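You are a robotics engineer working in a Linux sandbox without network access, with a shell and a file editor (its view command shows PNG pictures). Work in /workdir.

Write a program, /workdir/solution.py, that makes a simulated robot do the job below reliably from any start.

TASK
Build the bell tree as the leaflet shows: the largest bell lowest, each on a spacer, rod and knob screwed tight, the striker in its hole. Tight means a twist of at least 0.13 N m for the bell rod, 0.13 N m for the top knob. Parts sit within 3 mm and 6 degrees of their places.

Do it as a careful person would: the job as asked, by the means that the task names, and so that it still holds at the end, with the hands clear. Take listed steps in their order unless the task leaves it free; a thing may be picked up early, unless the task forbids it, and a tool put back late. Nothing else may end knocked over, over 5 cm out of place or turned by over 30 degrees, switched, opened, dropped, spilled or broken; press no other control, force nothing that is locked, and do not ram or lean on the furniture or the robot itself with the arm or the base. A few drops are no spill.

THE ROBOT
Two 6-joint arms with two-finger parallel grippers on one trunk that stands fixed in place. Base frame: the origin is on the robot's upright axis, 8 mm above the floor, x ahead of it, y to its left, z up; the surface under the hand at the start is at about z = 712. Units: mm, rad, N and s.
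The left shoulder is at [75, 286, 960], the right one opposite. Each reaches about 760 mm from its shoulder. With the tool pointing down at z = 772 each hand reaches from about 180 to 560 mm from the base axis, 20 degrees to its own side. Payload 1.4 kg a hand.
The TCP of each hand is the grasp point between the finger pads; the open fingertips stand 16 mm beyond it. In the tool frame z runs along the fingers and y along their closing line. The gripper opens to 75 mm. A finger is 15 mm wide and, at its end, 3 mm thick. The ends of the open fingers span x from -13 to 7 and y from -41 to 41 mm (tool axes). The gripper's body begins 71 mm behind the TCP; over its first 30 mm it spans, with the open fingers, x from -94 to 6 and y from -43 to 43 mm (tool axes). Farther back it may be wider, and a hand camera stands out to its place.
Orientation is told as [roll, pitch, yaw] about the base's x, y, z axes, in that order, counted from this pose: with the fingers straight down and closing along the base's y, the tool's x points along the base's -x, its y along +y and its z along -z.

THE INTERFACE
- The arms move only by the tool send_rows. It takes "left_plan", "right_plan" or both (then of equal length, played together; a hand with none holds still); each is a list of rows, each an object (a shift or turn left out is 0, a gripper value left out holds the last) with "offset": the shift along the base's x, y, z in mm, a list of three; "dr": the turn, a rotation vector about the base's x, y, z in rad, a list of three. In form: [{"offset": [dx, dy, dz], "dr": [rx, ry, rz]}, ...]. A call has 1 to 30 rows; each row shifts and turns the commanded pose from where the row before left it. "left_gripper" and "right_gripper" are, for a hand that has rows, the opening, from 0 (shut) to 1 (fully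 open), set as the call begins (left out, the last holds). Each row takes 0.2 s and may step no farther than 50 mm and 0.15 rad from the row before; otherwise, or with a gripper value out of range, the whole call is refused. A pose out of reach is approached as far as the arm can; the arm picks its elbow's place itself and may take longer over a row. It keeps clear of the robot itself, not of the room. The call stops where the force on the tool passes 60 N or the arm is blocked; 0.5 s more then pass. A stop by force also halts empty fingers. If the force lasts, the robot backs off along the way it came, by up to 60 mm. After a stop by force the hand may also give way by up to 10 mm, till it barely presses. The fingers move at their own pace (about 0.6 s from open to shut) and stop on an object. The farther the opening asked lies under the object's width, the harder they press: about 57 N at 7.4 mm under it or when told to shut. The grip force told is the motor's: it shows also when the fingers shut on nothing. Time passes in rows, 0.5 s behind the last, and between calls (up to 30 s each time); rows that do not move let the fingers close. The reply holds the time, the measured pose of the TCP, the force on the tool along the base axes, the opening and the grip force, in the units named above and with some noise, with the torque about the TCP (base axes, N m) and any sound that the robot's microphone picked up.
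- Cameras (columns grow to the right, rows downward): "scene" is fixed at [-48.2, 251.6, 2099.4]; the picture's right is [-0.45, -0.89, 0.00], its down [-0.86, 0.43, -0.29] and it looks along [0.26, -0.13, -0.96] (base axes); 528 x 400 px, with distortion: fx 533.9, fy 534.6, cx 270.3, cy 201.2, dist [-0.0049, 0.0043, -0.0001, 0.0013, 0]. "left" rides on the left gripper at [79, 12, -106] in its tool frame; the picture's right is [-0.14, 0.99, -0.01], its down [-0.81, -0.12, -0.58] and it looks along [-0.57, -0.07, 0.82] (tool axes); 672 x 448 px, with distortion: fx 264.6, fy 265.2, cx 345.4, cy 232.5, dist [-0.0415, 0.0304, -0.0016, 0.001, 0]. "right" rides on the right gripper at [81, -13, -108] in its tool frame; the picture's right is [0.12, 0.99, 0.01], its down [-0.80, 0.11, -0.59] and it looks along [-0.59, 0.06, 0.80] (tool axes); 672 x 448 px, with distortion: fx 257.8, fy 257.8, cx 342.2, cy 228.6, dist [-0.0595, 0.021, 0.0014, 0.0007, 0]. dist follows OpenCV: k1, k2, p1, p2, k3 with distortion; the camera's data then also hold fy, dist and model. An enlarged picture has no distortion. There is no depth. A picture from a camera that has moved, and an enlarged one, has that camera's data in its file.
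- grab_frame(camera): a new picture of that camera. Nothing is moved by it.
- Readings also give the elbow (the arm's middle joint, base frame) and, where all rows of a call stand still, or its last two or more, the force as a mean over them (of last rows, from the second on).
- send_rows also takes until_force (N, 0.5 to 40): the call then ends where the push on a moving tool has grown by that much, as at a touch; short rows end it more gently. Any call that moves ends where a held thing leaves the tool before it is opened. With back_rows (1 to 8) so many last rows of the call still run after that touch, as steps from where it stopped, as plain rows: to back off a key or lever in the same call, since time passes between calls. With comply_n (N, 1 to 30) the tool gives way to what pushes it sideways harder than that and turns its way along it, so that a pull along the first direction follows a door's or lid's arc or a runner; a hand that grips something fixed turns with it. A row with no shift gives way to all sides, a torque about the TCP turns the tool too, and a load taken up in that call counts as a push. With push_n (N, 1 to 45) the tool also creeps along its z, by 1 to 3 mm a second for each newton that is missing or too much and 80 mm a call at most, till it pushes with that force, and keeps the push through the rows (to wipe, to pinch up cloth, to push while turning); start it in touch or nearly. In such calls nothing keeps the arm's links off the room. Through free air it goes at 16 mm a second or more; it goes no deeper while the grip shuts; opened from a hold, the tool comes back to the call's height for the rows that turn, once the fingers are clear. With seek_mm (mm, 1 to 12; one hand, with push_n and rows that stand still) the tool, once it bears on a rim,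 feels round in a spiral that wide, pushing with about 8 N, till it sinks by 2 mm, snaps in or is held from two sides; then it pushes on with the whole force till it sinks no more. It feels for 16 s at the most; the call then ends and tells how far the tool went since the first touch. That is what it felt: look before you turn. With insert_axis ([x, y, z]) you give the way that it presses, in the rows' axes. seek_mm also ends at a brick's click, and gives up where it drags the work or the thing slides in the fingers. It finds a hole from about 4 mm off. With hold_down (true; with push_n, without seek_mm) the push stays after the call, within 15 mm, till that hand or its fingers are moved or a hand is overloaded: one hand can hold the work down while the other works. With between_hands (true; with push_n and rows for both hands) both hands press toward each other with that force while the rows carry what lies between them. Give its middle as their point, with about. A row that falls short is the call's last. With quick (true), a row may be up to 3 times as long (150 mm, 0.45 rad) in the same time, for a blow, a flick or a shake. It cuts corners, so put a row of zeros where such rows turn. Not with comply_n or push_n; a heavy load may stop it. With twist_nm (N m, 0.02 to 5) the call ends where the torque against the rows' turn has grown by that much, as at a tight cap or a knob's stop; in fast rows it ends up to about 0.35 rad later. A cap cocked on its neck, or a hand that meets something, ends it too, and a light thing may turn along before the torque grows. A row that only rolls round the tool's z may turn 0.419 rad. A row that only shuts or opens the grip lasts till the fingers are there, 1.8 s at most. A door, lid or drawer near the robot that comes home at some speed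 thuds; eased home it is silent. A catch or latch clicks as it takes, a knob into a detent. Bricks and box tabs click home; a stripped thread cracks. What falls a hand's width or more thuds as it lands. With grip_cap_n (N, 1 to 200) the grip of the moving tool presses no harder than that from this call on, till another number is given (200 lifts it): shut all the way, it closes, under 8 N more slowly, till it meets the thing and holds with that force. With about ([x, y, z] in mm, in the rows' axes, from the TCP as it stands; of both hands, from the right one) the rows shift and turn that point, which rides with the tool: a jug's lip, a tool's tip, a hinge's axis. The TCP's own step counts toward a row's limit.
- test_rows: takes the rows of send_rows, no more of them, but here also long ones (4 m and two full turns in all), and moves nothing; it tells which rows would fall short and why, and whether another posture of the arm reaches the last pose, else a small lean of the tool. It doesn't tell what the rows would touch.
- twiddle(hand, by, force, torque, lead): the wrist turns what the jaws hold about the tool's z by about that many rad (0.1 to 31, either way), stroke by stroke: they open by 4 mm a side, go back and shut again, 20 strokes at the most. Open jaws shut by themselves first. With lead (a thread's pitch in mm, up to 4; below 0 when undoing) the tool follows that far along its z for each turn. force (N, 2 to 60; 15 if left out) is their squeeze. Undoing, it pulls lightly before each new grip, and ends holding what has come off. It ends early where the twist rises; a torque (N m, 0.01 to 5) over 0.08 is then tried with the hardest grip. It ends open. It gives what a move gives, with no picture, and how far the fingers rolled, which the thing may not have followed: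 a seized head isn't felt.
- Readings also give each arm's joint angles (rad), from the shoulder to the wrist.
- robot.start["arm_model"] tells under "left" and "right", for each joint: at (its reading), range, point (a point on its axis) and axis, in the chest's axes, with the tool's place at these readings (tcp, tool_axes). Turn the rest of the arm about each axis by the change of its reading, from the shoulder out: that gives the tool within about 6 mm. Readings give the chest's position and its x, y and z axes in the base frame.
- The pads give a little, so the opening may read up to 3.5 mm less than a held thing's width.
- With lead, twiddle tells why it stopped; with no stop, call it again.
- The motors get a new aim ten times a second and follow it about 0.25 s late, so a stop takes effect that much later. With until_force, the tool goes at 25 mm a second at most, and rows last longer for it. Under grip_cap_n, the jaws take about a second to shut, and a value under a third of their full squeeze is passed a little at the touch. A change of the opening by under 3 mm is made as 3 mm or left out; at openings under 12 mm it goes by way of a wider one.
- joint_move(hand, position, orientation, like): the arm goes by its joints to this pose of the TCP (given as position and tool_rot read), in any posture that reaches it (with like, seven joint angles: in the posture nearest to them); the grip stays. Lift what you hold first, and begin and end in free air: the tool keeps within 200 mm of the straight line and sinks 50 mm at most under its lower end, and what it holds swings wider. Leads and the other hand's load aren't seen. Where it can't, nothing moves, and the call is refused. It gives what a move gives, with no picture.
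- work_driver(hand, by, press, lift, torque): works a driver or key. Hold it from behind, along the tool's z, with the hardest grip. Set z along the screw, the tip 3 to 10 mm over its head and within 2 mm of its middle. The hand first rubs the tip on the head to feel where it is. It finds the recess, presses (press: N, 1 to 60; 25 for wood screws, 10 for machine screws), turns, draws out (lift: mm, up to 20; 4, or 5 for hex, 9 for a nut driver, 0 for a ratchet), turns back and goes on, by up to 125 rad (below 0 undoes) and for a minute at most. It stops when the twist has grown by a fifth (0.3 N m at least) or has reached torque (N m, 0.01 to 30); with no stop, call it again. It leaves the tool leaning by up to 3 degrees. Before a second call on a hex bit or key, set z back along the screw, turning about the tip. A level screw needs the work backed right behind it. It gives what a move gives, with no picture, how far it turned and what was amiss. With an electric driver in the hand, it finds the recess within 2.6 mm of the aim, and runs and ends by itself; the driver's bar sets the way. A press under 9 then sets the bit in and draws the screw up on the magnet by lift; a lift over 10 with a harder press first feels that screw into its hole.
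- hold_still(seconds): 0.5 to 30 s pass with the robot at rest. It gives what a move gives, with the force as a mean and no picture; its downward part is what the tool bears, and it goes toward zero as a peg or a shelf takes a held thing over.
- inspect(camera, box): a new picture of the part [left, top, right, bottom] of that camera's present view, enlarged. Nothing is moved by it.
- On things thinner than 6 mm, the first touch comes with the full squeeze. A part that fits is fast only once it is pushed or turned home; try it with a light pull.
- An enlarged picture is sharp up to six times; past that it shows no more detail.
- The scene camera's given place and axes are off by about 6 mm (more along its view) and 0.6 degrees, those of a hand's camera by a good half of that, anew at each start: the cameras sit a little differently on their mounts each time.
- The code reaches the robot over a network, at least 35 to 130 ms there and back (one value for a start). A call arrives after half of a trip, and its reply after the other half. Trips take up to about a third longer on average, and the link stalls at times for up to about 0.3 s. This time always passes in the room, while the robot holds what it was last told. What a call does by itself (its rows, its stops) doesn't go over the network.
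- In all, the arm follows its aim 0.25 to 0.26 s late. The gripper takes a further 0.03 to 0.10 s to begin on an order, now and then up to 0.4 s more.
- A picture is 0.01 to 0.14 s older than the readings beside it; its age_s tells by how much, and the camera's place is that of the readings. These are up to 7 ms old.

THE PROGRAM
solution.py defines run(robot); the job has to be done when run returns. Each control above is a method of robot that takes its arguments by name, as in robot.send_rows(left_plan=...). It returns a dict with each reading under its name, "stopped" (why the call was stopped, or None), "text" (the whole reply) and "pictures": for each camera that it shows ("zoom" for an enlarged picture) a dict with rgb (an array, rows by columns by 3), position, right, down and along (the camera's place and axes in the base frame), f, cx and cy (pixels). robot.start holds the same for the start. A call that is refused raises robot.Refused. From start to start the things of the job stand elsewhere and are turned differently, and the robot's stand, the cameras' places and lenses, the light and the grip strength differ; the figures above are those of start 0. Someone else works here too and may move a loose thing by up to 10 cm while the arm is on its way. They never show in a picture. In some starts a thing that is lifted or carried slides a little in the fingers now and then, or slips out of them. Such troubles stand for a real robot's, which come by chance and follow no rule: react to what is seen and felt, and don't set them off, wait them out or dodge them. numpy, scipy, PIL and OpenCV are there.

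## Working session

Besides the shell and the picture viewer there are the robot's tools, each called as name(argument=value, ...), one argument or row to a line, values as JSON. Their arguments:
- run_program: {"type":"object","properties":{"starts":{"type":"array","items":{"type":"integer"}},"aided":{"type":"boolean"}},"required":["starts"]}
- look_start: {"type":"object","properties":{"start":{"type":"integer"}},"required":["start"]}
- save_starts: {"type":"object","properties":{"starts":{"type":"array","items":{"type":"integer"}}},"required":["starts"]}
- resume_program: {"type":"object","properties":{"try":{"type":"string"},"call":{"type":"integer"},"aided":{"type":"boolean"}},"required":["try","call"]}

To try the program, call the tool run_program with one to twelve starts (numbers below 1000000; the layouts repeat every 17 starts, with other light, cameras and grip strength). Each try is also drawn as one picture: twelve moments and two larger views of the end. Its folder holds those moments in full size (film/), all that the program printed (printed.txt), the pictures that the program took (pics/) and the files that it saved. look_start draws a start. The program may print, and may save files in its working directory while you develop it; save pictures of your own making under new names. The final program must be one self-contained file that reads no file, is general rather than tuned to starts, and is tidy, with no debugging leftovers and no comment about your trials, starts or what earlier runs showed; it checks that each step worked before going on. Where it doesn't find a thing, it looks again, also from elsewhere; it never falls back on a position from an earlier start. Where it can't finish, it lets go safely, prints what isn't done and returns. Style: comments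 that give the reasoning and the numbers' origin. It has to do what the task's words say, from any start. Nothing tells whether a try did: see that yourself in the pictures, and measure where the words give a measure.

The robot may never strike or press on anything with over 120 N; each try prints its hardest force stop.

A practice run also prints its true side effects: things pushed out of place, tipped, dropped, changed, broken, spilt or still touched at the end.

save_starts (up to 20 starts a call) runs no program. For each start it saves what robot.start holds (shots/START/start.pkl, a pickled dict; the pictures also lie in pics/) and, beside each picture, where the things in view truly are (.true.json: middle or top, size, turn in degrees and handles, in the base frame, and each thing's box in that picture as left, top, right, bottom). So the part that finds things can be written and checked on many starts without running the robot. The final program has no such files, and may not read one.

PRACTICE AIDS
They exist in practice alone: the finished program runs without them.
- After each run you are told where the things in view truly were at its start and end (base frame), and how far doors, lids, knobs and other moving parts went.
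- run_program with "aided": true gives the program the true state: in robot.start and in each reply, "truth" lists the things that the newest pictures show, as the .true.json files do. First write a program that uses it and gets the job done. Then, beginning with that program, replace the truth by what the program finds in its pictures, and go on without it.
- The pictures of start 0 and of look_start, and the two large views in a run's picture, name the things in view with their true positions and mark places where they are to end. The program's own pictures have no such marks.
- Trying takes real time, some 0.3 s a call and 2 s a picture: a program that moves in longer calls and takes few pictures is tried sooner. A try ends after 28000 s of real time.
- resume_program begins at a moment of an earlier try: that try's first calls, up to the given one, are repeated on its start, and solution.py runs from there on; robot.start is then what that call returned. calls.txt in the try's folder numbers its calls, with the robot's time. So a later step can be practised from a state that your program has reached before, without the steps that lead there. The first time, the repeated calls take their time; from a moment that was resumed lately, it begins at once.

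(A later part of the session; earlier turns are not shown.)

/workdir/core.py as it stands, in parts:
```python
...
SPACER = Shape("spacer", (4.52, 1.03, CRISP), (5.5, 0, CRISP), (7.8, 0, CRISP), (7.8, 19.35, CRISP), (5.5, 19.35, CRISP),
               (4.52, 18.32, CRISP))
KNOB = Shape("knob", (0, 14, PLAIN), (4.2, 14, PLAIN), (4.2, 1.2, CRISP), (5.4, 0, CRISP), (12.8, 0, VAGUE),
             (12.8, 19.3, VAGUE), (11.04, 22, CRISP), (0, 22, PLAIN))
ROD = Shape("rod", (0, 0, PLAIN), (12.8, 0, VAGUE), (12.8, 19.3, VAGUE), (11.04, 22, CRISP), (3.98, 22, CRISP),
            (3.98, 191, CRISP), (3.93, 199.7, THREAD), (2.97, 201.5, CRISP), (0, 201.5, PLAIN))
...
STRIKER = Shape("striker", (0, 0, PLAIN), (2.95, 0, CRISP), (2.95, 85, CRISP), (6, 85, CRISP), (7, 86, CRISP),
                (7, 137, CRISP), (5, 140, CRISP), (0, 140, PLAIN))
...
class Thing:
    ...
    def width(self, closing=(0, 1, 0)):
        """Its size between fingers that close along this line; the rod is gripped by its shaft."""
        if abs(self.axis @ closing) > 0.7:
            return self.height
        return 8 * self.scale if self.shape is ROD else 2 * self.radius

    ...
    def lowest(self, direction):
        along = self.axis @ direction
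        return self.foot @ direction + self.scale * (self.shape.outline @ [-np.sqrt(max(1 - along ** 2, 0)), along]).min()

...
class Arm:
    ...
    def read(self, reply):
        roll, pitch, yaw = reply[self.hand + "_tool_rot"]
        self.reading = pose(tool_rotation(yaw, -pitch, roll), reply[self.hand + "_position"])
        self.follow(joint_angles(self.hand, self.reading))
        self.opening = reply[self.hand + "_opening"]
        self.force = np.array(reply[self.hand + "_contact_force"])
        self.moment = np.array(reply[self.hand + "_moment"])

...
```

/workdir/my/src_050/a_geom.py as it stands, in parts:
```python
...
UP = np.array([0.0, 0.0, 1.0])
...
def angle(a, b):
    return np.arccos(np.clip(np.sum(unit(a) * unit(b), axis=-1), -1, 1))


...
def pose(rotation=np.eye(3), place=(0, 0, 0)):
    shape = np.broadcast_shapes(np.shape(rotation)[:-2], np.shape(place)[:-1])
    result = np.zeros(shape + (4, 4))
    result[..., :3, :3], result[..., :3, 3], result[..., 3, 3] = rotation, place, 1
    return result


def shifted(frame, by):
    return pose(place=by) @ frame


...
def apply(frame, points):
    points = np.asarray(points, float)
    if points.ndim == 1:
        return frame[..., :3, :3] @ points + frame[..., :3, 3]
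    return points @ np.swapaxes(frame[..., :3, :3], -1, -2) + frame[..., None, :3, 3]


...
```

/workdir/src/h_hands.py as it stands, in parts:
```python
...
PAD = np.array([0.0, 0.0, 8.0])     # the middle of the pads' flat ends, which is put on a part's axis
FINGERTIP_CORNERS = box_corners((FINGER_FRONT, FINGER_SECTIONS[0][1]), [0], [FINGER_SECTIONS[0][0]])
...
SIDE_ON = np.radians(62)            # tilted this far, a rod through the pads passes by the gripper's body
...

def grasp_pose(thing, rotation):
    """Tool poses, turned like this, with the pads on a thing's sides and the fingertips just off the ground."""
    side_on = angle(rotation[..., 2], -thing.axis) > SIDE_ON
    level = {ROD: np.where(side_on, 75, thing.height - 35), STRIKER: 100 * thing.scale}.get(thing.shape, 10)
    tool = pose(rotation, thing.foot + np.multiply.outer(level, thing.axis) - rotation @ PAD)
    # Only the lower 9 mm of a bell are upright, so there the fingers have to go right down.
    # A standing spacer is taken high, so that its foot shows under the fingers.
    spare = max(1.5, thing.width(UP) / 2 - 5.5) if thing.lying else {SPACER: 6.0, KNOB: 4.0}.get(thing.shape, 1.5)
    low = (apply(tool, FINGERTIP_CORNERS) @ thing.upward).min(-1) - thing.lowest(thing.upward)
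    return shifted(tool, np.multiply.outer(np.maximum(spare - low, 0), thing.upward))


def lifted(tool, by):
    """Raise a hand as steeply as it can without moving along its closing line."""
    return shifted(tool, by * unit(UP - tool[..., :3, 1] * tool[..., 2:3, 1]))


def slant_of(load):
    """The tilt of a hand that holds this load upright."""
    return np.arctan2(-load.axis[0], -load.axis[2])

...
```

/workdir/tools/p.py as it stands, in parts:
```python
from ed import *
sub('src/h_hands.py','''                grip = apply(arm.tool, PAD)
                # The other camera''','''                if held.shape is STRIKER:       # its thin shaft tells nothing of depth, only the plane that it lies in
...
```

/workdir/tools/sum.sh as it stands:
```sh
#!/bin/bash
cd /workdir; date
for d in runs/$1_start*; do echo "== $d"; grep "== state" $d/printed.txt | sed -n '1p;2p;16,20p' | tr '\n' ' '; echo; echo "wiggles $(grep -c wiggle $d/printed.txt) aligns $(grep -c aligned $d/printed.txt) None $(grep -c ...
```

```bash
cd /workdir && tools/sum.sh 053
```

```text
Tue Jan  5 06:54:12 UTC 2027
== runs/053_start119
== state 162 t 353 == state 237 t 679 == state 655 t 1296 == state 752 t 2079 == state 890 t 2672 
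wiggles 1 aligns 17 None 0
9: 0.04/1.2 0.01 -0.02 0.00 -0.04 0.06 0.04 -0.00 0.01 -0.01 -0.01 0.07 0.04 -0.04 0.01 0.08 -> False
10: -0.02/1.2 0.47 -0.01/0.2 -> True
126:#678 put knob 0.00 [329.8, 187.5, 741.1] 90.0
133: 0.07/1.2 0.05 0.02 0.02 0.07 0.02 0.04 0.11 0.04 0.07 0.03 0.01 0.06 -0.01 0.10 0.04 0.06 0.62 0.03/0.2 -> True
136:#757 striker True strike 0.73 [449.6, -281.7, 725.8] 4.9 f167
143: 0.9 0.4 =4.4 4.4 0.4 =4.5 4.6 1.0 0.4 =4.2 4.2 0.2 =4.0 3.7 0.4 =3.8 2.9 0.3 =0.1#885 stood strike 0.75 [403.7, -66.1, 730.1] 0.1 f196
144:#890 striker True strike 0.69 [403.5, -68.0, 732.4] 0.2 f197
146:The bell tree is built: rod and knob are tight, and the striker stands in its hole.
== runs/053_start121
== state 155 t 332 == state 242 t 727 == state 608 t 1355 == state 664 t 1758 == state 811 t 2332 
wiggles 2 aligns 18 None 0
10: 0.03/1.2 0.01 0.06 0.01 0.02 0.00 0.07 0.03 0.02 0.01 0.02 0.06 0.02 0.14 0.03/0.2 0.20 0.03/0.2 -> True
11: 0.05/1.2 0.11 0.13 0.27 0.03/0.2 -> True
129: 0.03/1.2 0.03 0.07 0.03 0.02 0.01 0.01 0.04 0.04 0.05 0.03 0.04 0.02 0.25 0.03/0.2 -> True
132:#670 striker True strike 0.75 [478.2, -259.3, 737.4] 4.7 f152
144: 1.2 0.8 0.9 0.6 =3.4 4.0 0.3 =5.4 4.0 0.7 0.4 =4.8 4.9 1.0 0.2 =0.6#806 stood strike 0.73 [437.8, -45.7, 740.1] 0.6 f186
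145:#811 striker True strike 0.70 [437.6, -47.1, 742.0] 0.1 f187
147:The bell tree is built: rod and knob are tight, and the striker stands in its hole.
== runs/053_start122
== state 156 t 372 == state 232 t 718 == state 657 t 1402 == state 720 t 1756 == state 808 t 2006 
wiggles 1 aligns 17 None 0
10: 0.00/1.2 0.04 0.01 -0.00 0.05 0.02 0.01 0.03 0.01 0.01 -0.03 -0.00 -0.06 0.09 0.14 0.02/0.2 0.14 -> False
11: 0.32/1.2 0.02/0.2 -> True
51:  look False spacer 0.81 [297.7, -119.4, 741.5] 0.8 f72
115:#599 put spacer 0.00 [303.3, -363.3, 749.9] 90.0
139: 0.04/1.1 0.05 0.02 0.04 0.07 0.05 0.09 0.03 0.10 0.02 0.02 0.01 0.04 0.03 0.24 -0.01/0.2 -> True
142:#726 striker True strike 0.81 [490.9, -287.7, 739.6] 4.9 f178
149: 0.8 0.4 =6.1 4.8 0.1 =4.3 4.2 0.1 =0.1#803 stood strike 0.75 [440.4, -62.6, 744.0] 0.1 f197
150:#808 striker True strike 0.75 [440.3, -63.4, 746.2] 0.2 f198
152:The bell tree is built: rod and knob are tight, and the striker stands in its hole.
== runs/053_start123
== state 153 t 305 == state 240 t 712 == state 827 t 1860 == state 889 t 2491 == state 1087 t 3325 
wiggles 14 aligns 21 None 6
9: 0.00/1.2 0.00 0.05 0.04 0.02 0.06 0.00 0.02 0.07 -0.00 0.02 0.01 0.02 0.03 0.16 0.01/0.2 -> True
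10: 0.10/1.2 0.22 0.02/0.2 0.09 0.19 0.22 0.05 0.26 0.00/0.2 -> True
113:#614 put spacer 0.00 [314.1, 200.6, 731.9] 90.0
130:   seated False 0.23 [0.79 0.77 0.63] 1.5 f155
131:   seated False 0.17 [1.61 3.73 2.14] 2.0 f156
132:Trying again: the spacer is not seen at its place.
133:   seated False 0.09 [ 4.13 -3.56  2.48] 3.7 f157
137:#765 put spacer 0.00 [338.6, 206.2, 731.9] 90.0
162: 0.07/1.2 0.02 0.04 0.05 0.02 0.03 -0.00 0.09 0.01 0.03 -0.02 0.04 0.00 0.04 0.34 0.01/0.2 -> True
165:#893 striker True strike 0.74 [496.0, -266.0, 723.0] 4.3 f193
183: 0.4 0.5 =4.1 4.1 0.2 =4.6 1.6 0.9 0.5 =4.6 4.7 0.9 0.3 =4.4 1.1 0.8 0.1 =0.1#1082 stood strike 0.75 [423.5, -52.3, 726.9] 0.1 f241
184:#1087 striker True strike 0.73 [424.3, -54.2, 727.8] 0.1 f242
186:The bell tree is built: rod and knob are tight, and the striker stands in its hole.
== runs/053_start124
== state 153 t 314 == state 235 t 656 == state 723 t 1408 == state 781 t 1827 == state 900 t 2226 
wiggles 1 aligns 17 None 0
10: -0.00/1.1 0.02 0.10 0.01 0.03 0.00 0.00 0.08 0.07 0.04 0.10 0.03 -0.00 -0.01 0.03 0.02 0.21 0.03/0.2 -> True
11: 0.33/1.1 0.03/0.2 -> True
38:#330 put orange 0.00 [336.1, -148.6, 737.8] 0.0
80:  look False spacer 0.82 [504.1, -13.5, 738.2] 0.7 f94
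81:Trying again: the spacer is 15.5 mm wide, but the fingers closed to 0.0 mm.
82:   seated False 0.07 [ 7.34 -6.89  2.48] 6.5 f95
136: -0.01/1.2 0.01 -0.02 0.00 0.02 0.02 0.03 0.01 0.01 0.06 0.01 0.01 0.00 0.07 0.65 0.04/0.2 -> True
139:#786 striker True strike 0.70 [549.4, -166.7, 736.3] 4.4 f165
147: 0.3 0.4 =4.0 2.3 0.6 =6.4 5.3 0.5 =4.9 5.0 0.7 0.4 =0.5#895 stood strike 0.78 [467.5, 47.6, 739.7] 0.5 f188
148:#900 striker True strike 0.77 [466.2, 49.4, 740.1] 0.3 f189
150:The bell tree is built: rod and knob are tight, and the striker stands in its hole.
== runs/053_start129
== state 162 t 352 == state 243 t 701 == state 650 t 1349 == state 708 t 1986 == state 838 t 2517 
wiggles 3 aligns 17 None 0
10: 0.06/1.2 -0.02 0.04 0.01 0.03 0.02 0.05 0.03 0.05 -0.03 0.03 0.01 0.05 0.07 0.02 -0.01 -> False
11: 0.20/0.9 0.35 0.09/0.2 -> True
74:#467 put green  0.00 [416.1, 300.9, 734.5] 0.0
134: -0.02/1.2 0.06 0.04 -0.00 0.03 -0.00 0.01 0.03 0.03 -0.01 0.04 0.03 0.05 -0.01 0.03 0.02 0.51 0.01/0.2 -> True
137:#714 striker True strike 0.80 [483.9, -193.6, 731.7] 5.3 f157
144: 2.4 0.2 =5.2 4.7 1.2 0.6 =5.0 4.9 1.1 0.2 =4.7 4.7 1.5 1.3 0.4 =0.5#833 stood strike 0.73 [416.3, 16.0, 737.8] 0.5 f183
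145:#838 striker True strike 0.70 [418.1, 14.4, 737.3] 0.6 f184
147:The bell tree is built: rod and knob are tight, and the striker stands in its hole.
```

View /workdir/runs/053_start122/film.png

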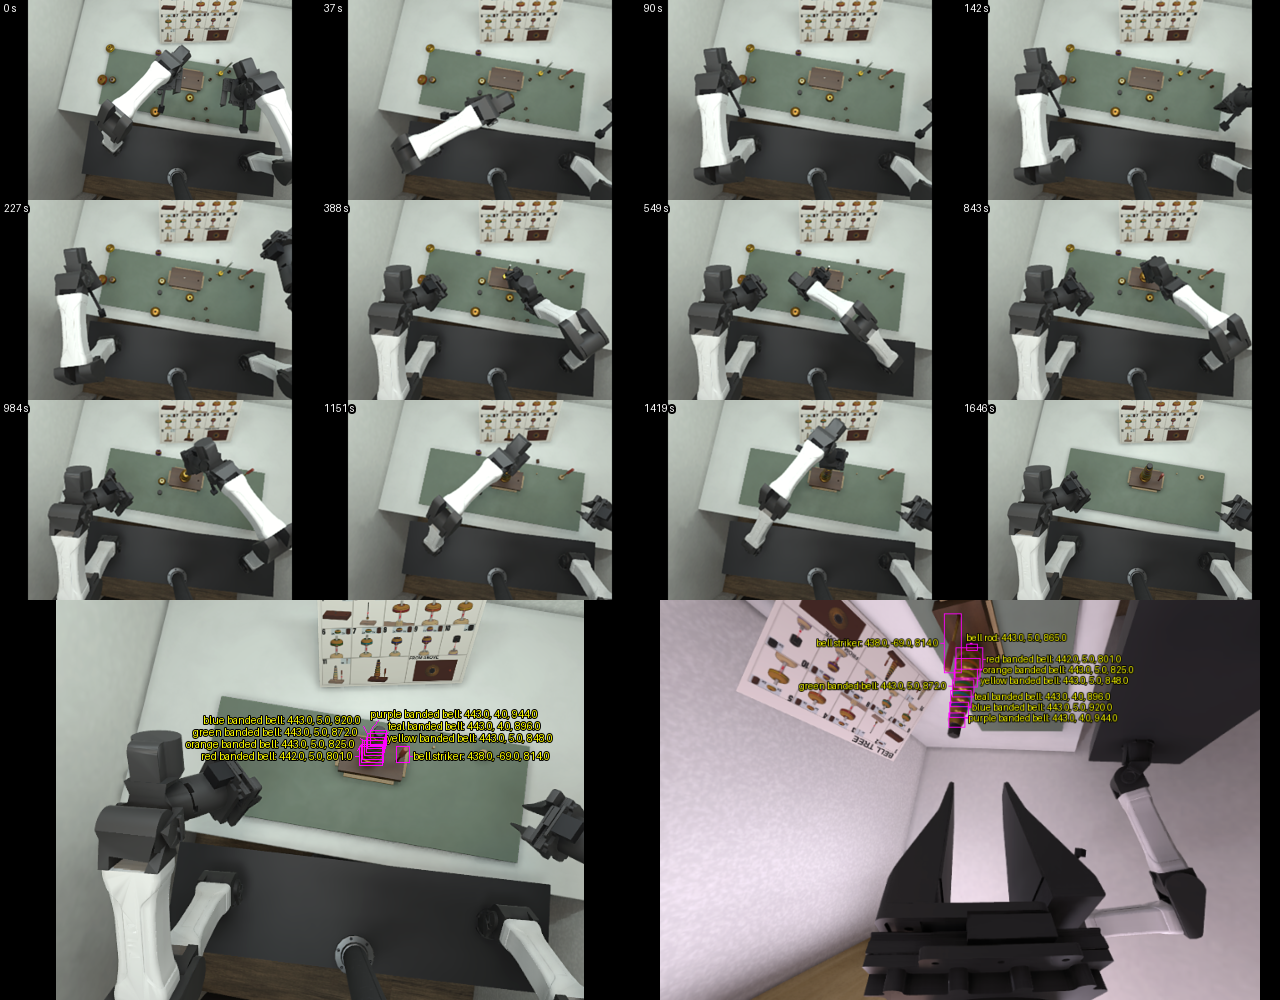

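```bash
cd /workdir; sed -n 108,150p runs/053_start123/printed.txt | cut -c1-170; echo ----; sed -n 77,86p runs/053_start124/printed.txt | cut -c1-170; cat tools/mont.py
```

```text
   seated True 0.83 [ 0.87  0.81 -0.35] 0.5 f134
== state 596 t 1278
#596 grip spacer 0.62 [552.4, -120.5, 719.3] 89.3 right merit 3.8 tilt 104 open 27
  look True spacer 0.68 [551.1, -120.4, 719.1] 90.6 f135
  held -1.4 [10.57  0.    8.42]
#614 put spacer 0.00 [314.1, 200.6, 731.9] 90.0
#614 grip spacer 0.00 [314.1, 200.6, 731.9] 90.0 left merit 4.0 tilt 60 open 27
  held -1.2 [ 8.43 -0.   13.91]
    r 0.20 0.23 None 0.9    l 0.88 0.56 [-1.6 -1.3 16.7] 1.6 f142
    r 0.15 0.43 None 0.6    l 0.87 0.49 [ 1.1 -2.2 12.4] 0.5 f146
   aligned [ 0.15 -1.33 12.48] top [ 1.16  1.41 -1.99]
   wiggle 0.5 [ 1.72 -1.4   1.73]
   wiggle 1.2 [ 1.66 -0.99  1.73]
   wiggle 2.0 [ 0.46 -0.57  1.43]
    r 0.15 0.24 None 2.1    l 0.89 0.53 [-2.4 -1.3 15.1] 0.1 f150
    r 0.18 0.00 None 1.1    l 0.89 0.53 [-0.9  1.2 13.8] 0.2 f154
   aligned [-0.55  0.93 13.8 ] top [ 2.02  0.45 -1.74]
   wiggle 0.5 [ 1.44 -2.2  -1.76]
   wiggle 1.2 [ 1.1  -2.78 -2.06]
   wiggle 2.0 [-1.36 -3.3  -4.39]
   in [-1.36 -3.3  -6.39]
   #671 heard: thud
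   seated False 0.23 [0.79 0.77 0.63] 1.5 f155
   seated False 0.17 [1.61 3.73 2.14] 2.0 f156
Trying again: the spacer is not seen at its place.
   seated False 0.09 [ 4.13 -3.56  2.48] 3.7 f157
#749 grip spacer 0.56 [498.3, 0.1, 733.0] 92.1 left merit 2.8 tilt 92 open 31
  look True spacer 0.68 [500.3, 3.5, 736.1] 91.3 f158
  held 0.3 [  0.44 -10.21  11.74]
#765 put spacer 0.00 [338.6, 206.2, 731.9] 90.0
#765 grip spacer 0.00 [338.6, 206.2, 731.9] 90.0 left merit 3.5 tilt 75 open 27
  held -1.2 [ 9.88  0.   12.28]
    r 0.40 0.40 None 0.5    l 0.59 0.59 [ 0.  -3.2 17.1] 0.1 f165
    r 0.40 0.40 None 0.4    l 0.58 0.56 [ 0.3  0.1 14.2] 0.4 f169
   aligned [ 0.46  0.02 14.26] top [ 1.    1.88 -1.38]
   wiggle 0.5 [0.33 0.17 0.03]
   wiggle 1.2 [-1.34  1.76 -6.95]
   in [-1.34  1.76 -8.95]
   seated True 0.59 [-0.12  3.51  0.35] 1.1 f170
== state 795 t 1805
#795 grip purple 0.90 [497.5, 113.0, 724.8] 0.2 left merit 4.9 tilt 30 open 45
  held -1.4 [ 5.24 -0.   17.61]
    r 0.76 0.48 [ 2.4 -2.1 27.6] 1.1    l 0.83 0.63 [-0.2 -1.9 29.3] 0.8 f176
----
   seated True 0.82 [ 2.33  2.42 -0.03] 0.7 f92
== state 477 t 1045
#477 grip spacer 0.86 [506.6, -12.0, 737.8] 0.6 right merit 4.6 tilt 45 open 27
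  look False spacer 0.82 [504.1, -13.5, 738.2] 0.7 f94
Trying again: the spacer is 15.5 mm wide, but the fingers closed to 0.0 mm.
   seated False 0.07 [ 7.34 -6.89  2.48] 6.5 f95
#561 grip spacer 0.86 [550.7, 33.6, 738.7] 1.4 left merit 4.5 tilt 25 open 27
  held -1.5 [ 7.93 -0.   22.36]
    r 0.76 0.76 [-0.4 -4.1 16. ] 2.8    l 0.78 0.77 [-0.  -1.7 15.4] 0.5 f101
    r 0.76 0.73 [-1.2 -2.8 13.9] 2.6    l 0.78 0.72 [-1.  -0.3 13.4] 0.5 f105
import sys, cv2, numpy as np
def mont(files,out,cols=3,w=None):
    ims=[cv2.imread(f) if isinstance(f,str) else f for f in files]
    if w: ims=[cv2.resize(i,(w,int(i.shape[0]*w/i.shape[1])),interpolation=cv2.INTER_AREA if w<i.shape[1] else cv2.INTER_CUBIC) for i in ims]
    H=max(i.shape[0] for i in ims);W=max(i.shape[1] for i in ims)
    rows=(len(ims)+cols-1)//cols
    o=np.zeros((rows*H,cols*W,3),np.uint8)
    for k,i in enumerate(ims):
        i=i.copy()
        if isinstance(files[k],str): cv2.putText(i,files[k].split('/')[-1][:-4],(3,14),0,0.5,(0,255,255),1)
        o[k//cols*H:k//cols*H+i.shape[0],k%cols*W:k%cols*W+i.shape[1]]=i
    cv2.imwrite(out,o)
if __name__=='__main__':
    mont(sys.argv[4:],sys.argv[1],int(sys.argv[2]),int(sys.argv[3]) or None)
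```

```bash
cd /workdir && d=runs/053_start123; python3 tools/mont.py my/m.png 3 520 $d/fit{143,145,146,151,153,154,162,164,165}.jpg
```

```text
(no output)
```

View /workdir/my/m.png

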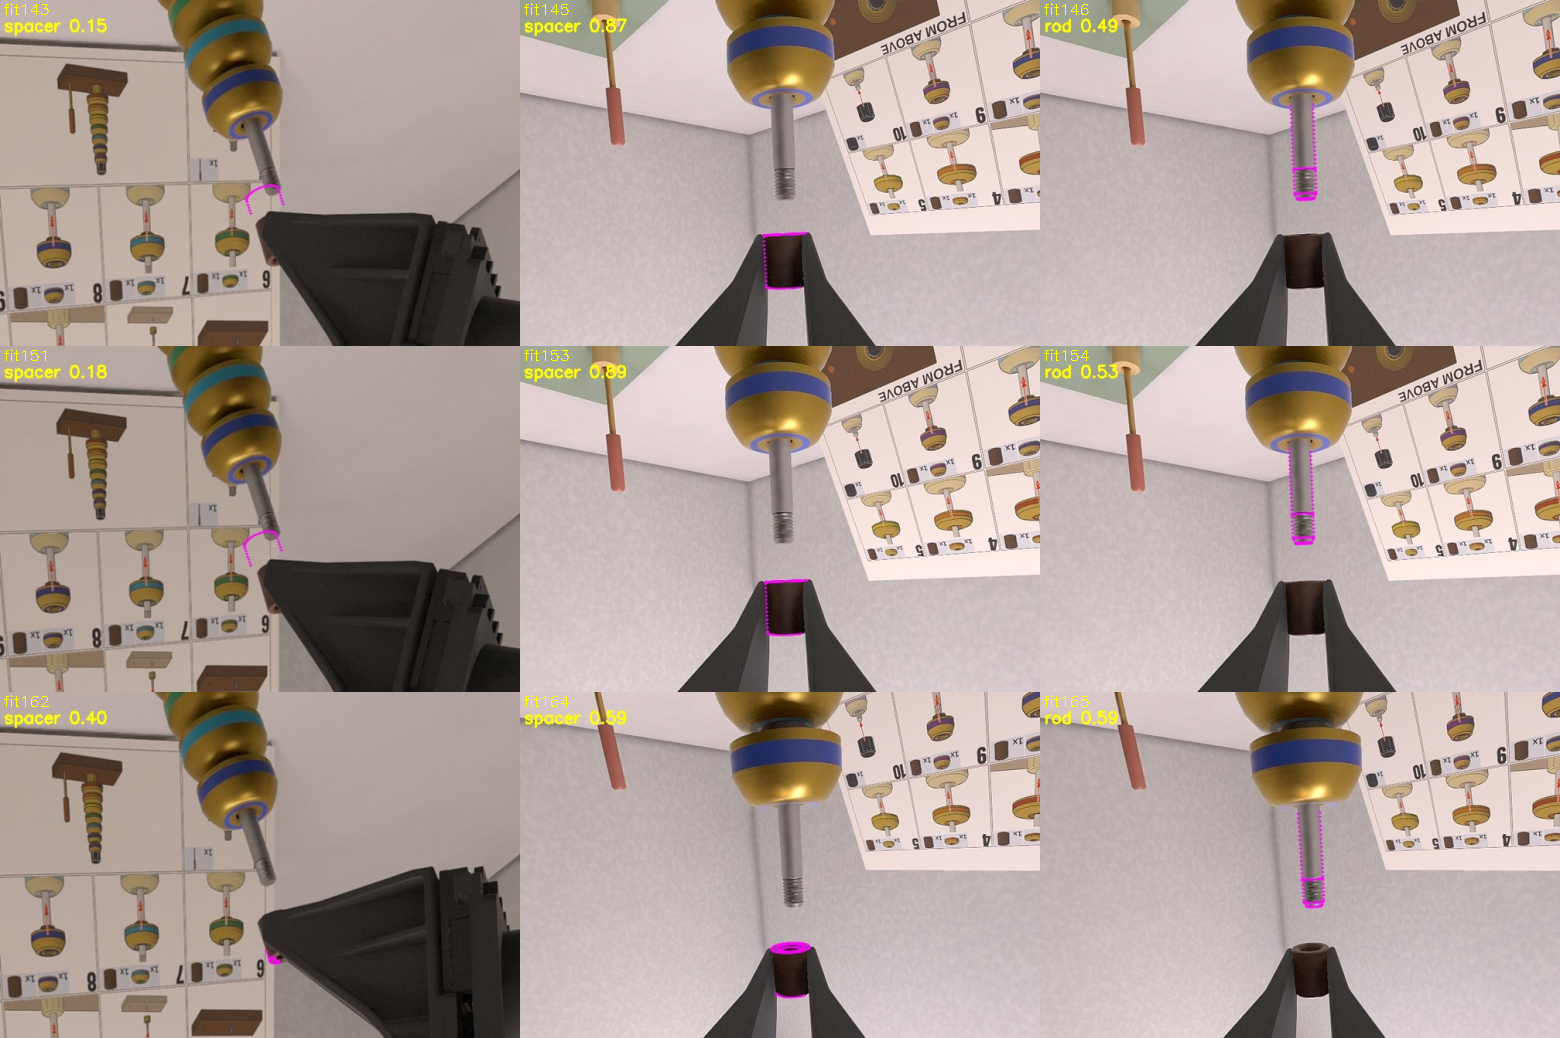

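```bash
cd /workdir && for f in runs/04[0-8]_start*/printed.txt runs/053*/printed.txt; do awk -v f=$(basename $(dirname $f)) '/ grip /{g=$0} /held/{h=$0} /None/{if(g!=last){print f, substr(g,1,90), h, "|", substr($0,1,60)}; last=g}' $f; done; echo; echo "lying picks:"; grep -h -A2 " grip \(spacer\|knob\) .* \(8[5-9]\|9[0-9]\)\.[0-9] [lr]" runs/04[0-8]_start*/printed.txt runs/053*/printed.txt | cut -c1-110 | grep -B2 "^    [lr] "; grep -n "FINGER_FRONT\|FINGER_SECTIONS" src/*.py | head -4
```

```text
040_start111 #680 grip strike 0.76 [511.0, -292.2, 723.6] 5.3 right merit 5.4 tilt 40 open 25   held -1.1 [61.61  0.   81.59] |     l 0.50 0.44 None 5.4    r 0.82 0.77 [-0.2 -1.5 16.2] 5.2
041_start108 #339 grip spacer 0.88 [391.7, -135.1, 739.1] 0.4 right merit 4.9 tilt 45 open 27   held -0.7 [12.51 -0.   19.01] |     l 0.42 0.43 None 3.9    r 0.67 0.77 [-2.4 -2.8 12. ] 0.8
043_start106 #527 grip spacer 0.00 [362.0, -354.1, 733.2] 90.0 right merit 3.9 tilt 65 open 27   held -1.4 [ 8.81  0.   14.35] |     l 0.38 0.46 None 0.5    r 0.64 0.55 [-1.3 -1.4 12.9] 1.4
053_start123 #614 grip spacer 0.00 [314.1, 200.6, 731.9] 90.0 left merit 4.0 tilt 60 open 27   held -1.2 [ 8.43 -0.   13.91] |     r 0.20 0.23 None 0.9    l 0.88 0.56 [-1.6 -1.3 16.7] 1.6
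053_start123 #765 grip spacer 0.00 [338.6, 206.2, 731.9] 90.0 left merit 3.5 tilt 75 open 27   held -1.2 [ 9.88  0.   12.28] |     r 0.40 0.40 None 0.5    l 0.59 0.59 [ 0.  -3.2 17.1] 0.1

lying picks:
#572 grip spacer 0.00 [323.2, -253.8, 750.7] 90.0 right merit 4.0 tilt 60 open 28
  held -1.4 [ 7.45  0.   16.  ]
    l 0.57 0.68 [ 0.6  2.8 14.9] 0.9    r 0.68 0.54 [-1.9 -4.5 12.9] 3.4 f142
--
#527 grip spacer 0.00 [362.0, -354.1, 733.2] 90.0 right merit 3.9 tilt 65 open 27
  held -1.4 [ 8.81  0.   14.35]
    l 0.38 0.46 None 0.5    r 0.64 0.55 [-1.3 -1.4 12.9] 1.4 f122
--
#678 grip knob 0.00 [329.8, 187.5, 741.1] 90.0 left merit 4.2 tilt 60 open 36
  held -1.0 [ 8.   -0.   17.04]
    r 0.68 0.51 [ 0.  -2.2 16. ] 0.8    l 0.43 0.71 [ 1.2 -2.4 15.8] 0.1 f161
--
#614 grip spacer 0.00 [314.1, 200.6, 731.9] 90.0 left merit 4.0 tilt 60 open 27
  held -1.2 [ 8.43 -0.   13.91]
    r 0.20 0.23 None 0.9    l 0.88 0.56 [-1.6 -1.3 16.7] 1.6 f142
--
#765 grip spacer 0.00 [338.6, 206.2, 731.9] 90.0 left merit 3.5 tilt 75 open 27
  held -1.2 [ 9.88  0.   12.28]
    r 0.40 0.40 None 0.5    l 0.59 0.59 [ 0.  -3.2 17.1] 0.1 f165
src/a_geom.py:149:FINGER_SECTIONS = [(16, -4, 3), (0, -20, 5), (-12, -32, 7.5), (-38, -64, 17), (-52, -96, 20), (-71, -96, 20)]
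src/a_geom.py:150:FINGER_FRONT = 7.0
src/a_geom.py:159:    pieces = [np.vstack([box_corners((FINGER_FRONT, back), side * (opening / 2 + np.array([0, thick])), [z])
src/a_geom.py:161:              for side in (-1, 1) for pair in zip(FINGER_SECTIONS, FINGER_SECTIONS[1:])]
```

```bash
cd /workdir && python3 - <<'E'
s=open('src/h_hands.py').read()
a=s.index('def grasp_pose'); b=s.index('def lifted')
s=s[:a]+'''def grasp_pose(thing, rotation):
    """Tool poses, turned like this, with the pads on a thing's sides and the fingertips just off the ground."""
    def kept_off(tool, direction, spare):
        low = (apply(tool, FINGERTIP_CORNERS) @ direction).min(-1) - thing.lowest(direction)
        return shifted(tool, np.multiply.outer(np.maximum(spare - low, 0), direction))

    side_on = angle(rotation[..., 2], -thing.axis) > SIDE_ON
    level = {ROD: np.where(side_on, 75, thing.height - 35), STRIKER: 100 * thing.scale}.get(thing.shape, 10)
    tool = pose(rotation, thing.foot + np.multiply.outer(level, thing.axis) - rotation @ PAD)
    # Only the lower 9 mm of a bell are upright, so there the fingers have to go right down. A spacer and the knob
    # are taken near their tops, since a finger would else hide them from the other hand's camera.
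    bare_foot = {SPACER: 6.0, KNOB: 4.0}
    if not thing.lying:
        return kept_off(tool, thing.upward, bare_foot.get(thing.shape, 1.5))
    if thing.shape in bare_foot and np.all(np.abs(rotation[..., 1] @ thing.axis) < 0.7):
        tool = kept_off(tool, thing.axis, bare_foot[thing.shape])
    return kept_off(tool, UP, max(1.5, thing.width(UP) / 2 - 5.5))


'''+s[b:]
open('src/h_hands.py','w').write(s)
E
cat src/a_geom.py src/b_view.py src/c_calib.py
```

```text
import collections
import contextlib
import functools
import itertools

import cv2
import numpy as np
from scipy import ndimage, sparse
from scipy.optimize import least_squares
from scipy.spatial.distance import cdist
from scipy.spatial.transform import Rotation

UP = np.array([0.0, 0.0, 1.0])
HANDS = ("left", "right")


class Trouble(Exception):
    """A step did not work; the text tells what was seen or felt."""


class OutOfReach(Trouble):
    """An arm could not take a pose; it has touched nothing."""


# ------------------------------------------------------------------ geometry
# Poses are 4 x 4 matrices, lengths mm, angles rad.

def unit(v):
    v = np.asarray(v, float)
    return v / np.maximum(np.linalg.norm(v, axis=-1, keepdims=True), 1e-12)


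def norm(v):
    return np.linalg.norm(v, axis=-1)


def angle(a, b):
    return np.arccos(np.clip(np.sum(unit(a) * unit(b), axis=-1), -1, 1))


def turn(vector):
    return Rotation.from_rotvec(vector).as_matrix()


def turn_vector(matrix):
    return Rotation.from_matrix(matrix).as_rotvec()


def turn_onto(a, b):
    """The least turn that takes direction a to direction b."""
    return turn(unit(np.cross(a, b) + [1e-9, 0, 0]) * angle(a, b))


def pose(rotation=np.eye(3), place=(0, 0, 0)):
    shape = np.broadcast_shapes(np.shape(rotation)[:-2], np.shape(place)[:-1])
    result = np.zeros(shape + (4, 4))
    result[..., :3, :3], result[..., :3, 3], result[..., 3, 3] = rotation, place, 1
    return result


def shifted(frame, by):
    return pose(place=by) @ frame


def turned(frame, vector, about):
    rotation = turn(vector)
    return pose(rotation, about - rotation @ about) @ frame


def apply(frame, points):
    points = np.asarray(points, float)
    if points.ndim == 1:
        return frame[..., :3, :3] @ points + frame[..., :3, 3]
    return points @ np.swapaxes(frame[..., :3, :3], -1, -2) + frame[..., None, :3, 3]


def straight(start, end, step, step_angle=0.1):
    """Poses on the straight way from start (left out) to end."""
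    shift = end[:3, 3] - start[:3, 3]
    spin = turn_vector(end[:3, :3] @ start[:3, :3].T)
    count = int(max(1, np.ceil(norm(shift) / step), np.ceil(norm(spin) / step_angle)))
    share = np.arange(1, count + 1)[:, None] / count
    return pose(turn(share * spin) @ start[:3, :3], start[:3, 3] + share * shift)


inverse = np.linalg.inv


# ---------------------------------------------------------------- kinematics
# Link lengths and joint ranges are those of robot.start["arm_model"]. The six angles here are: swing about the
# upright, shoulder, elbow, wrist pitch, wrist side tilt (0 in the middle) and roll.

ARM_FOOT = {"left": np.array([60.0, 300.0, 960.0]), "right": np.array([60.0, -300.0, 960.0])}
SHOULDER_OUT, UPPER_ARM, FOREARM, ELBOW_CRANK, WRIST_LINK = 20.0, 264.0, 252.25, 0.2402, 74.0
WRIST_TO_TCP = np.array([44.0, 0.0, 166.3])
JOINT_RANGE = np.array([[-2.5, -1.53, 0.45, -1.535, -1.3, -2.059], [2.5, 2.05, 3.05, 1.535, 1.3, 2.059]])


def forward(hand, q):
    """Tool pose, and each joint's point and axis, for joint angles q[..., 6]."""
    q = np.asarray(q, float)
    zero = np.zeros_like(q[..., 0])
    out = np.stack([np.cos(q[..., 0]), np.sin(q[..., 0]), zero], -1)
    side = np.cross(UP, out)

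    def leaning(by):
        return np.sin(by)[..., None] * out + np.cos(by)[..., None] * UP

    shoulder = ARM_FOOT[hand] + SHOULDER_OUT * out
    elbow = shoulder + UPPER_ARM * leaning(q[..., 1])
    pitch = elbow + FOREARM * leaning(q[..., 1] + q[..., 2] - ELBOW_CRANK)
    link = leaning(q[..., 1] + q[..., 2] + q[..., 3])
    wrist = pitch + WRIST_LINK * link
    across = np.cross(side, link)
    tilt, roll = q[..., 4, None], q[..., 5, None]
    z = np.cos(tilt) * link - np.sin(tilt) * side
    x = np.cos(roll) * across + np.sin(roll) * np.cross(z, across)
    rotation = np.stack([x, np.cross(z, x), z], -1)
    points = np.stack([shoulder - SHOULDER_OUT * out, shoulder, elbow, pitch, wrist, wrist], -2)
    axes = np.stack([0 * out + UP, side, side, side, across, z], -2)
    return pose(rotation, wrist + rotation @ WRIST_TO_TCP), points, axes


def joint_angles(hand, tool):
    """Joint angles (elbow up) for tool poses; out of reach the elbow comes out straight, which is out of range."""
    rotation = tool[..., :3, :3]
    x, z = rotation[..., 0], rotation[..., 2]
    wrist = tool[..., :3, 3] - rotation @ WRIST_TO_TCP - ARM_FOOT[hand]
    out = unit(wrist * [1, 1, 0])
    side = np.cross(UP, out)
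    lean = np.arctan2(np.sum(z * out, -1), z[..., 2]) % (2 * np.pi)
    r = norm(wrist[..., :2]) - SHOULDER_OUT - WRIST_LINK * np.sin(lean)
    h = wrist[..., 2] - WRIST_LINK * np.cos(lean)
    bend = np.arccos(np.clip((r * r + h * h - UPPER_ARM ** 2 - FOREARM ** 2) / (2 * UPPER_ARM * FOREARM), -1, 1))
    shoulder = np.arctan2(r, h) - np.arctan2(FOREARM * np.sin(bend), UPPER_ARM + FOREARM * np.cos(bend))
    across = np.cos(lean)[..., None] * out - np.sin(lean)[..., None] * UP
    return np.stack([np.arctan2(out[..., 1], out[..., 0]), shoulder, bend + ELBOW_CRANK,
                     lean - shoulder - bend - ELBOW_CRANK, -np.arcsin(np.clip(np.sum(z * side, -1), -1, 1)),
                     np.arctan2(np.sum(x * np.cross(z, across), -1), np.sum(x * across, -1))], -1)


def joint_room(q):
    """How far the joint nearest to an end of its range is from it."""
    return np.minimum(q - JOINT_RANGE[0], JOINT_RANGE[1] - q).min(-1)


# The gripper in tool axes, from the task's figures and as the other hand's camera sees it. A finger is a wedge;
# each row is z, the x of its back and its thickness there. Its front, toward the camera, is straight at x = 7.
FINGER_SECTIONS = [(16, -4, 3), (0, -20, 5), (-12, -32, 7.5), (-38, -64, 17), (-52, -96, 20), (-71, -96, 20)]
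FINGER_FRONT = 7.0


def box_corners(*spans):
    return np.array(list(itertools.product(*spans)), float)


def gripper_pieces(opening):
    """Corners of convex pieces that make up the fingers, the gripper's body and the wrist."""
    pieces = [np.vstack([box_corners((FINGER_FRONT, back), side * (opening / 2 + np.array([0, thick])), [z])
                         for z, back, thick in pair])
              for side in (-1, 1) for pair in zip(FINGER_SECTIONS, FINGER_SECTIONS[1:])]
    return pieces + [box_corners((-94, 7), (-46, 46), (-82, -58)), box_corners((-92, -13), (-31, 31), (-195, -82))]


# ------------------------------------------------------------------ pictures

class View:
    """A picture with its lens data and the pose of its camera (x right, y down, z along the view)."""

    def __init__(self, picture):
        self.rgb = np.asarray(picture["rgb"])
        self.focal = np.array([picture["f"], picture.get("fy", picture["f"])], float)
        self.centre = np.array([picture["cx"], picture["cy"]]) - 0.5      # cx and cy count from the first pixel's corner
        self.dist = np.array(picture.get("dist", np.zeros(5)), float)
        self.size = np.array(self.rgb.shape[1::-1])
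        axes = np.column_stack([picture["right"], picture["down"], picture["along"]])
        self.frame = pose(Rotation.from_matrix(axes).as_matrix(), picture["position"])
        # Filled in by the arm that took the picture:
        self.hand = self.joints = self.play = self.tool = self.opening = None

    @property
    def place(self):
        return self.frame[:3, 3]

    def tones(self):
        """The colours with the dark ones spread out, so that black and brown parts show their edges too."""
        return 16 * np.sqrt(self.rgb.astype(np.float32) + 10)

    def noise(self):
        """The slope of the tones that the camera's grain alone seldom reaches."""
        return 0.25 + 3 * np.median(norm(np.diff(cv2.GaussianBlur(self.tones, (0, 0), 1.3)[::4], axis=1)))

    def local(self, points):
        return (np.asarray(points, float) - self.place) @ self.frame[:3, :3]

    def project(self, points):
        local = self.local(points)
        depth = np.maximum(local[..., 2], 1e-3)
        x, y = local[..., 0] / depth, local[..., 1] / depth
        # The lens polynomial only holds within the picture; far outside it must not fold points back in.
        x, y = np.clip(x, -3, 3), np.clip(y, -3, 3)
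        r2 = np.minimum(x * x + y * y, 4)
        k1, k2, p1, p2, k3 = self.dist
        gain = 1 + r2 * (k1 + r2 * (k2 + r2 * k3))
        return self.centre + self.focal * np.stack([x * gain + 2 * p1 * x * y + p2 * (r2 + 2 * x * x),
                                                    y * gain + p1 * (r2 + 2 * y * y) + 2 * p2 * x * y], -1)

    def sights(self, pixels):
        """Lines of sight in the camera's axes, scaled to depth 1."""
        matrix = np.array([[self.focal[0], 0, self.centre[0]], [0, self.focal[1], self.centre[1]], [0, 0, 1]])
        flat = cv2.undistortPointsIter(np.asarray(pixels, float).reshape(-1, 1, 2), matrix, self.dist, None, None,
                                       (cv2.TERM_CRITERIA_COUNT, 20, 0)).reshape(-1, 2)
        return np.column_stack([flat, np.ones(len(flat))])

    def rays(self, pixels):
        return unit(self.sights(pixels) @ self.frame[:3, :3].T)

    def inside(self, pixels, border=0):
        return np.all((pixels >= border) & (pixels <= self.size - 1 - border), axis=-1)

    def pixels_per_mm(self, point):
        return self.focal[0] / np.maximum(self.local(point)[..., 2], 1)


def sample(image, pixels):
    """Image values at pixels[rows, columns, 2], interpolated."""
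    return cv2.remap(image, np.asarray(pixels, np.float32), None, cv2.INTER_LINEAR, borderMode=cv2.BORDER_REPLICATE)


def nearest_to_lines(starts, directions, groups=None):
    """For each group of lines, the point nearest to them all."""
    groups = np.zeros(len(starts), int) if groups is None else groups
    across = np.eye(3) - directions[:, :, None] * directions[:, None, :]
    matrix, target = np.zeros((groups.max() + 1, 3, 3)), np.zeros((groups.max() + 1, 3, 1))
    np.add.at(matrix, groups, across)
    np.add.at(target, groups, across @ starts[:, :, None])
    return np.linalg.solve(matrix + 1e-9 * np.eye(3), target)[:, :, 0]


# ---------------------------------------------------------- self-calibration
# The readings come from the motors. The links stand off them by an offset in each joint, by a sag under the
# hand's weight and by the play of the swing joint, and the camera sits a little off its told place. All that is
# found anew at each start, from the fingertips in the hand's own camera and from pictures of the table.

FINGER_END = np.array([6.3, 1.6, 14.8])     # middle of the last 1.5 mm of a finger as its camera sees it; y from the pad
HAND_WEIGHT_AT = np.array([-38.0, 0.0, -120.0])
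SWING_PLAY = 0.0025
# Expected size of: 6 offsets, 4 sags (at a lever of 300 mm), the play, 3 turns of the camera on its bracket,
# 2 tilts and 3 shifts of the arm's foot.
ERROR_MEAN = np.r_[np.radians([0, 0, 0, 0, 0, 0, -0.35, -0.05, -1.0, -1.8, -0.12, 0, 0, 0, 0, 0]), 0, 0, 0]
ERROR_SPREAD = np.r_[np.radians([2, 1, 1, 4, 3, 4, 0.2, 0.25, 0.6, 1.5, 0.04, 0.25, 0.25, 0.25, 1.2, 1.2]), 3, 3, 3]
JOINT_SCATTER = np.radians([0.05, 0.04, 0.05, 0.06, 0.08, 0.08])


class ArmModel:
    """Turns poses as they are read into true ones, and back."""

    def __init__(self, hand, start):
        told = start["arm_model"][hand]
        tool = pose(Rotation.from_matrix(np.transpose(told["tool_axes"])).as_matrix(),
                    np.add(told["tcp"], ARM_FOOT[hand] * UP))
        self.hand = hand
        self.told_mount = inverse(tool) @ View(start["pictures"][hand]).frame
        self.mount_shift = np.zeros(3)
        self.errors = ERROR_MEAN.copy()

    def mount(self, errors=None):
        """The camera in tool axes. It turns about the fingertips, since those were measured directly."""
        errors = self.errors if errors is None else errors
        return turned(shifted(self.told_mount, self.mount_shift), errors[11:14], FINGER_END * [1, 0, 1])

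    def joint_error(self, q, play, errors=None):
        errors = self.errors if errors is None else errors
        tool, points, axes = forward(self.hand, q)
        lever = np.cross(axes, apply(tool, HAND_WEIGHT_AT)[..., None, :] - points)[..., 2] / 300
        slack = np.multiply.outer(play, np.eye(6)[0]) + np.tanh(lever / 0.02) * [0, 0, 0, 1, 1, 1]
        return errors[:6] + lever * np.r_[0, errors[6:10], errors[9]] + slack * errors[10]

    def foot(self, errors=None):
        errors = self.errors if errors is None else errors
        return turned(pose(place=errors[16:]), np.r_[errors[14:16], 0], ARM_FOOT[self.hand])

    def true_pose(self, q, play=0.0, errors=None):
        """Where the tool is when the joints read q. play is -1 or 1 after a swing one way or the other."""
        return self.foot(errors) @ forward(self.hand, q + self.joint_error(q, play, errors))[0]

    def read_joints(self, true):
        """What the joints read when the tool truly has this pose."""
        q = joint_angles(self.hand, inverse(self.foot()) @ true)
        return q - self.joint_error(q - self.joint_error(q, 0.0), 0.0)

    def register(self, view, play):
        """Give a new picture the true poses of its camera and tool."""
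        view.hand, view.play = self.hand, play
        view.joints = joint_angles(self.hand, view.frame @ inverse(self.told_mount))
        self.correct(view)

    def correct(self, view, scatter=0.0):
        view.tool = self.true_pose(view.joints + scatter, view.play)
        view.frame = view.tool @ self.mount()

    def fit_mount(self, sightings):
        """Shift the camera so that its lines of sight meet the fingertips; gives the worst miss."""
        tips, sights = map(np.array, zip(*sightings))
        rays = unit(sights @ self.told_mount[:3, :3].T)
        place = nearest_to_lines(tips, rays)[0]
        self.mount_shift = place - self.told_mount[:3, 3]
        return norm(np.cross(tips - place, rays)).max()


def finger_end(side, opening):
    return FINGER_END * [1, side, 1] + [0, side * opening / 2, 0]


def find_finger_end(view, side):
    """Line of sight to a fingertip: the black finger rises from the picture's lower edge against a light ground."""
    expected = apply(view.tool, finger_end(side, view.opening))
    pixel, scale = view.project(expected), view.pixels_per_mm(expected)
    across = unit(view.project(expected + view.tool[:3, 1]) - pixel)
    offsets = np.stack(np.meshgrid(*map(np.arange, view.size)), -1) - pixel
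    sideways, outward = offsets @ across / scale, offsets @ [across[1], -across[0]] / scale
    window = (np.abs(sideways) < 10) & (np.abs(outward + 2) < 13)
    grey = cv2.GaussianBlur(view.rgb.astype(np.float32).mean(2), (0, 0), 0.8)
    black, ground = np.percentile(grey[window], [1, 60])
    labels, count = ndimage.label(ndimage.binary_opening(window & (grey < 0.8 * black + 0.2 * ground), iterations=3))
    if count == 0 or black > 0.6 * ground:
        return None
    core = labels == 1 + np.bincount(labels.ravel())[1:].argmax()
    finger = ndimage.binary_dilation(core, iterations=int(1.5 * scale), mask=grey < 0.5 * (black + ground))
    end = np.sort(outward[finger])[-8:].mean()
    weight = np.clip((outward[finger] - end + 1.5) * scale + 0.5, 0, 1)
    return view.sights(pixel + np.average(offsets[finger], axis=0, weights=weight))[0]


def gripper_mask(view, margin=1.5):
    """Where the camera sees its own gripper."""
    mask = np.zeros(view.size[::-1], np.uint8)
    for piece in gripper_pieces(view.opening):
        pixels = np.clip(view.project(apply(view.tool, piece)), -2e4, 2e4)
        cv2.fillConvexPoly(mask, cv2.convexHull(np.round(pixels).astype(np.int32)), 1)
    reach = int(round(margin * view.pixels_per_mm(view.tool[:3, 3])))
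    return cv2.dilate(mask, cv2.getStructuringElement(cv2.MORPH_ELLIPSE, (2 * reach + 1,) * 2)) > 0


def feature_tracks(views):
    """Spots that are seen in several pictures: arrays of picture number, spot number and line of sight."""
    sift = cv2.SIFT_create(600, contrastThreshold=0.015, enable_precise_upscale=True)
    sights, looks = [], []
    for view in views:
        free = (~gripper_mask(view, 8)).astype(np.uint8)
        spots, look = sift.detectAndCompute(cv2.cvtColor(view.rgb, cv2.COLOR_RGB2GRAY), free)
        sights.append(view.sights([spot.pt for spot in spots]) if spots else np.zeros((0, 3)))
        looks.append(np.sqrt(look / look.sum(1, keepdims=True)) if spots else np.zeros((0, 128)))
    first = np.cumsum([0] + [len(s) for s in sights])
    links = []
    for i, j in itertools.combinations([k for k in range(len(views)) if len(sights[k]) > 20], 2):
        unlike = 1 - looks[i] @ looks[j].T
        partner, two = unlike.argmin(1), np.partition(unlike, 1, axis=1)
        mine = np.nonzero((unlike.argmin(0)[partner] == np.arange(len(partner))) & (two[:, 0] < 0.55 * two[:, 1]))[0]
        if len(mine) < 18:
            continue
        _, fits = cv2.findEssentialMat(sights[i][mine, :2], sights[j][partner[mine], :2], np.eye(3),
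                                       cv2.USAC_MAGSAC, 0.999, 1 / views[i].focal[0])
        if fits is not None and np.count_nonzero(fits) >= 16:
            links += [(two[k, 0], first[i] + k, first[j] + partner[k]) for k in mine[fits.ravel() > 0]]
    # Join the best links first, and never two spots of one picture: the leaflet repeats its drawings.
    picture = np.repeat(np.arange(len(views)), np.diff(first))
    groups = [{int(p): k} for k, p in enumerate(picture)]
    for _, a, b in sorted(links):
        if not groups[a].keys() & groups[b].keys():
            joined = {**groups[a], **groups[b]}
            for k in joined.values():
                groups[k] = joined
    keep = np.array([len(group) >= 4 for group in groups], bool)
    if keep.sum() < 300:
        raise Trouble("the pictures share too few spots to calibrate the arms")
    spot = np.unique(np.array([min(group.values()) for group in groups])[keep], return_inverse=True)[1]
    return picture[keep], spot, np.vstack(sights)[keep]


def calibrate(models, views):
    """Bundle adjustment of both arms' errors; gives the spots' places, and as columns the changes of the errors
    that the pictures leave open."""
    picture, spot, sight = feature_tracks(views)
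    count, size = len(views), len(ERROR_MEAN)
    joints, play = np.array([v.joints for v in views]), np.array([v.play for v in views])
    side = np.array([HANDS.index(v.hand) for v in views])
    focal = np.array([v.focal[0] for v in views])[picture]
    mean = np.r_[ERROR_MEAN, ERROR_MEAN, np.zeros(6 * count)]
    spread = np.r_[ERROR_SPREAD, ERROR_SPREAD, np.tile(JOINT_SCATTER, count)]

    def cameras(state):
        values, frames = mean + spread * state, np.zeros((count, 4, 4))
        for k, hand in enumerate(HANDS):
            own, errors = side == k, values[k * size:(k + 1) * size]
            q = joints[own] + values[2 * size:].reshape(-1, 6)[own]
            frames[own] = models[hand].true_pose(q, play[own], errors) @ models[hand].mount(errors)
        return frames

    def blocks(values, column, columns):
        return sparse.bsr_matrix((values, column, np.arange(len(column) + 1)),
                                 shape=(len(column) * values.shape[1], columns * values.shape[2])).tocsr()

    state = np.zeros(len(mean))
    frames = cameras(state)
    points = nearest_to_lines(frames[picture, :3, 3], unit((frames[picture, :3, :3] @ sight[..., None])[..., 0]), spot)
    # Misses start at some 20 pixels (4 degrees); what counts as a mismatch is narrowed down from there.
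    for tolerance in (30, 30, 20, 10, 6, 4, 3, 2, 1.5, 1, 1, 0.7, 0.7, 0.7):
        slope = np.zeros((6 * count, len(state)))
        for k in range(len(state)):
            moved = cameras(state + 1e-3 * (np.arange(len(state)) == k))
            slope[:, k] = 1e3 * np.hstack([moved[:, :3, 3] - frames[:, :3, 3], turn_vector(
                moved[:, :3, :3] @ np.swapaxes(frames[:, :3, :3], 1, 2))]).ravel()
        to_local = np.swapaxes(frames[picture, :3, :3], 1, 2)
        reach = points[spot] - frames[picture, :3, 3]
        local = (to_local @ reach[..., None])[..., 0]
        depth = np.maximum(local[:, 2:], 100)
        flat = local[:, :2] / depth
        miss = focal[:, None] * (flat - sight[:, :2])
        weight = (local[:, 2] > 100) / np.sqrt(tolerance ** 2 + 2 * norm(miss) ** 2)
        by_point = (to_local[:, :2] - flat[..., None] * to_local[:, 2:]) * (weight * focal / depth[:, 0])[:, None, None]
        by_camera = blocks(np.concatenate([-by_point, np.cross(by_point, reach[:, None])], 2), picture, count)
        stiffness = np.tile(1e-6 * np.eye(3), (len(points), 1, 1))
        np.add.at(stiffness, spot, np.swapaxes(by_point, 1, 2) @ by_point)
        give = blocks(inverse(stiffness), np.arange(len(points)), len(points))
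        by_point, pull = blocks(by_point, spot, len(points)), (miss * weight[:, None]).ravel()
        coupling = (by_camera.T @ by_point).toarray()
        reduced = (by_camera.T @ by_camera).toarray() - coupling @ (give @ coupling.T)
        gradient = by_camera.T @ pull - coupling @ (give @ (by_point.T @ pull))
        doubt = inverse(slope.T @ reduced @ slope + np.eye(len(state)))
        step = -doubt @ (slope.T @ gradient + state)
        points -= (give @ (by_point.T @ pull + coupling.T @ (slope @ step))).reshape(-1, 3)
        state += step
        frames = cameras(state)
    values = mean + spread * state
    for k, hand in enumerate(HANDS):
        models[hand].errors = values[k * size:(k + 1) * size]
    for view, scatter in zip(views, values[2 * size:].reshape(-1, 6)):
        models[view.hand].correct(view, scatter)
    good = norm(miss) < 1
    if np.bincount(side[picture[good]], minlength=2).min() < 200:
        raise Trouble("the pictures do not agree well enough to calibrate the arms")
    leeway = spread[:2 * size, None] * np.linalg.cholesky(doubt[:2 * size, :2 * size])
    return points[np.bincount(spot[good], minlength=len(points)) >= 5], leeway
```

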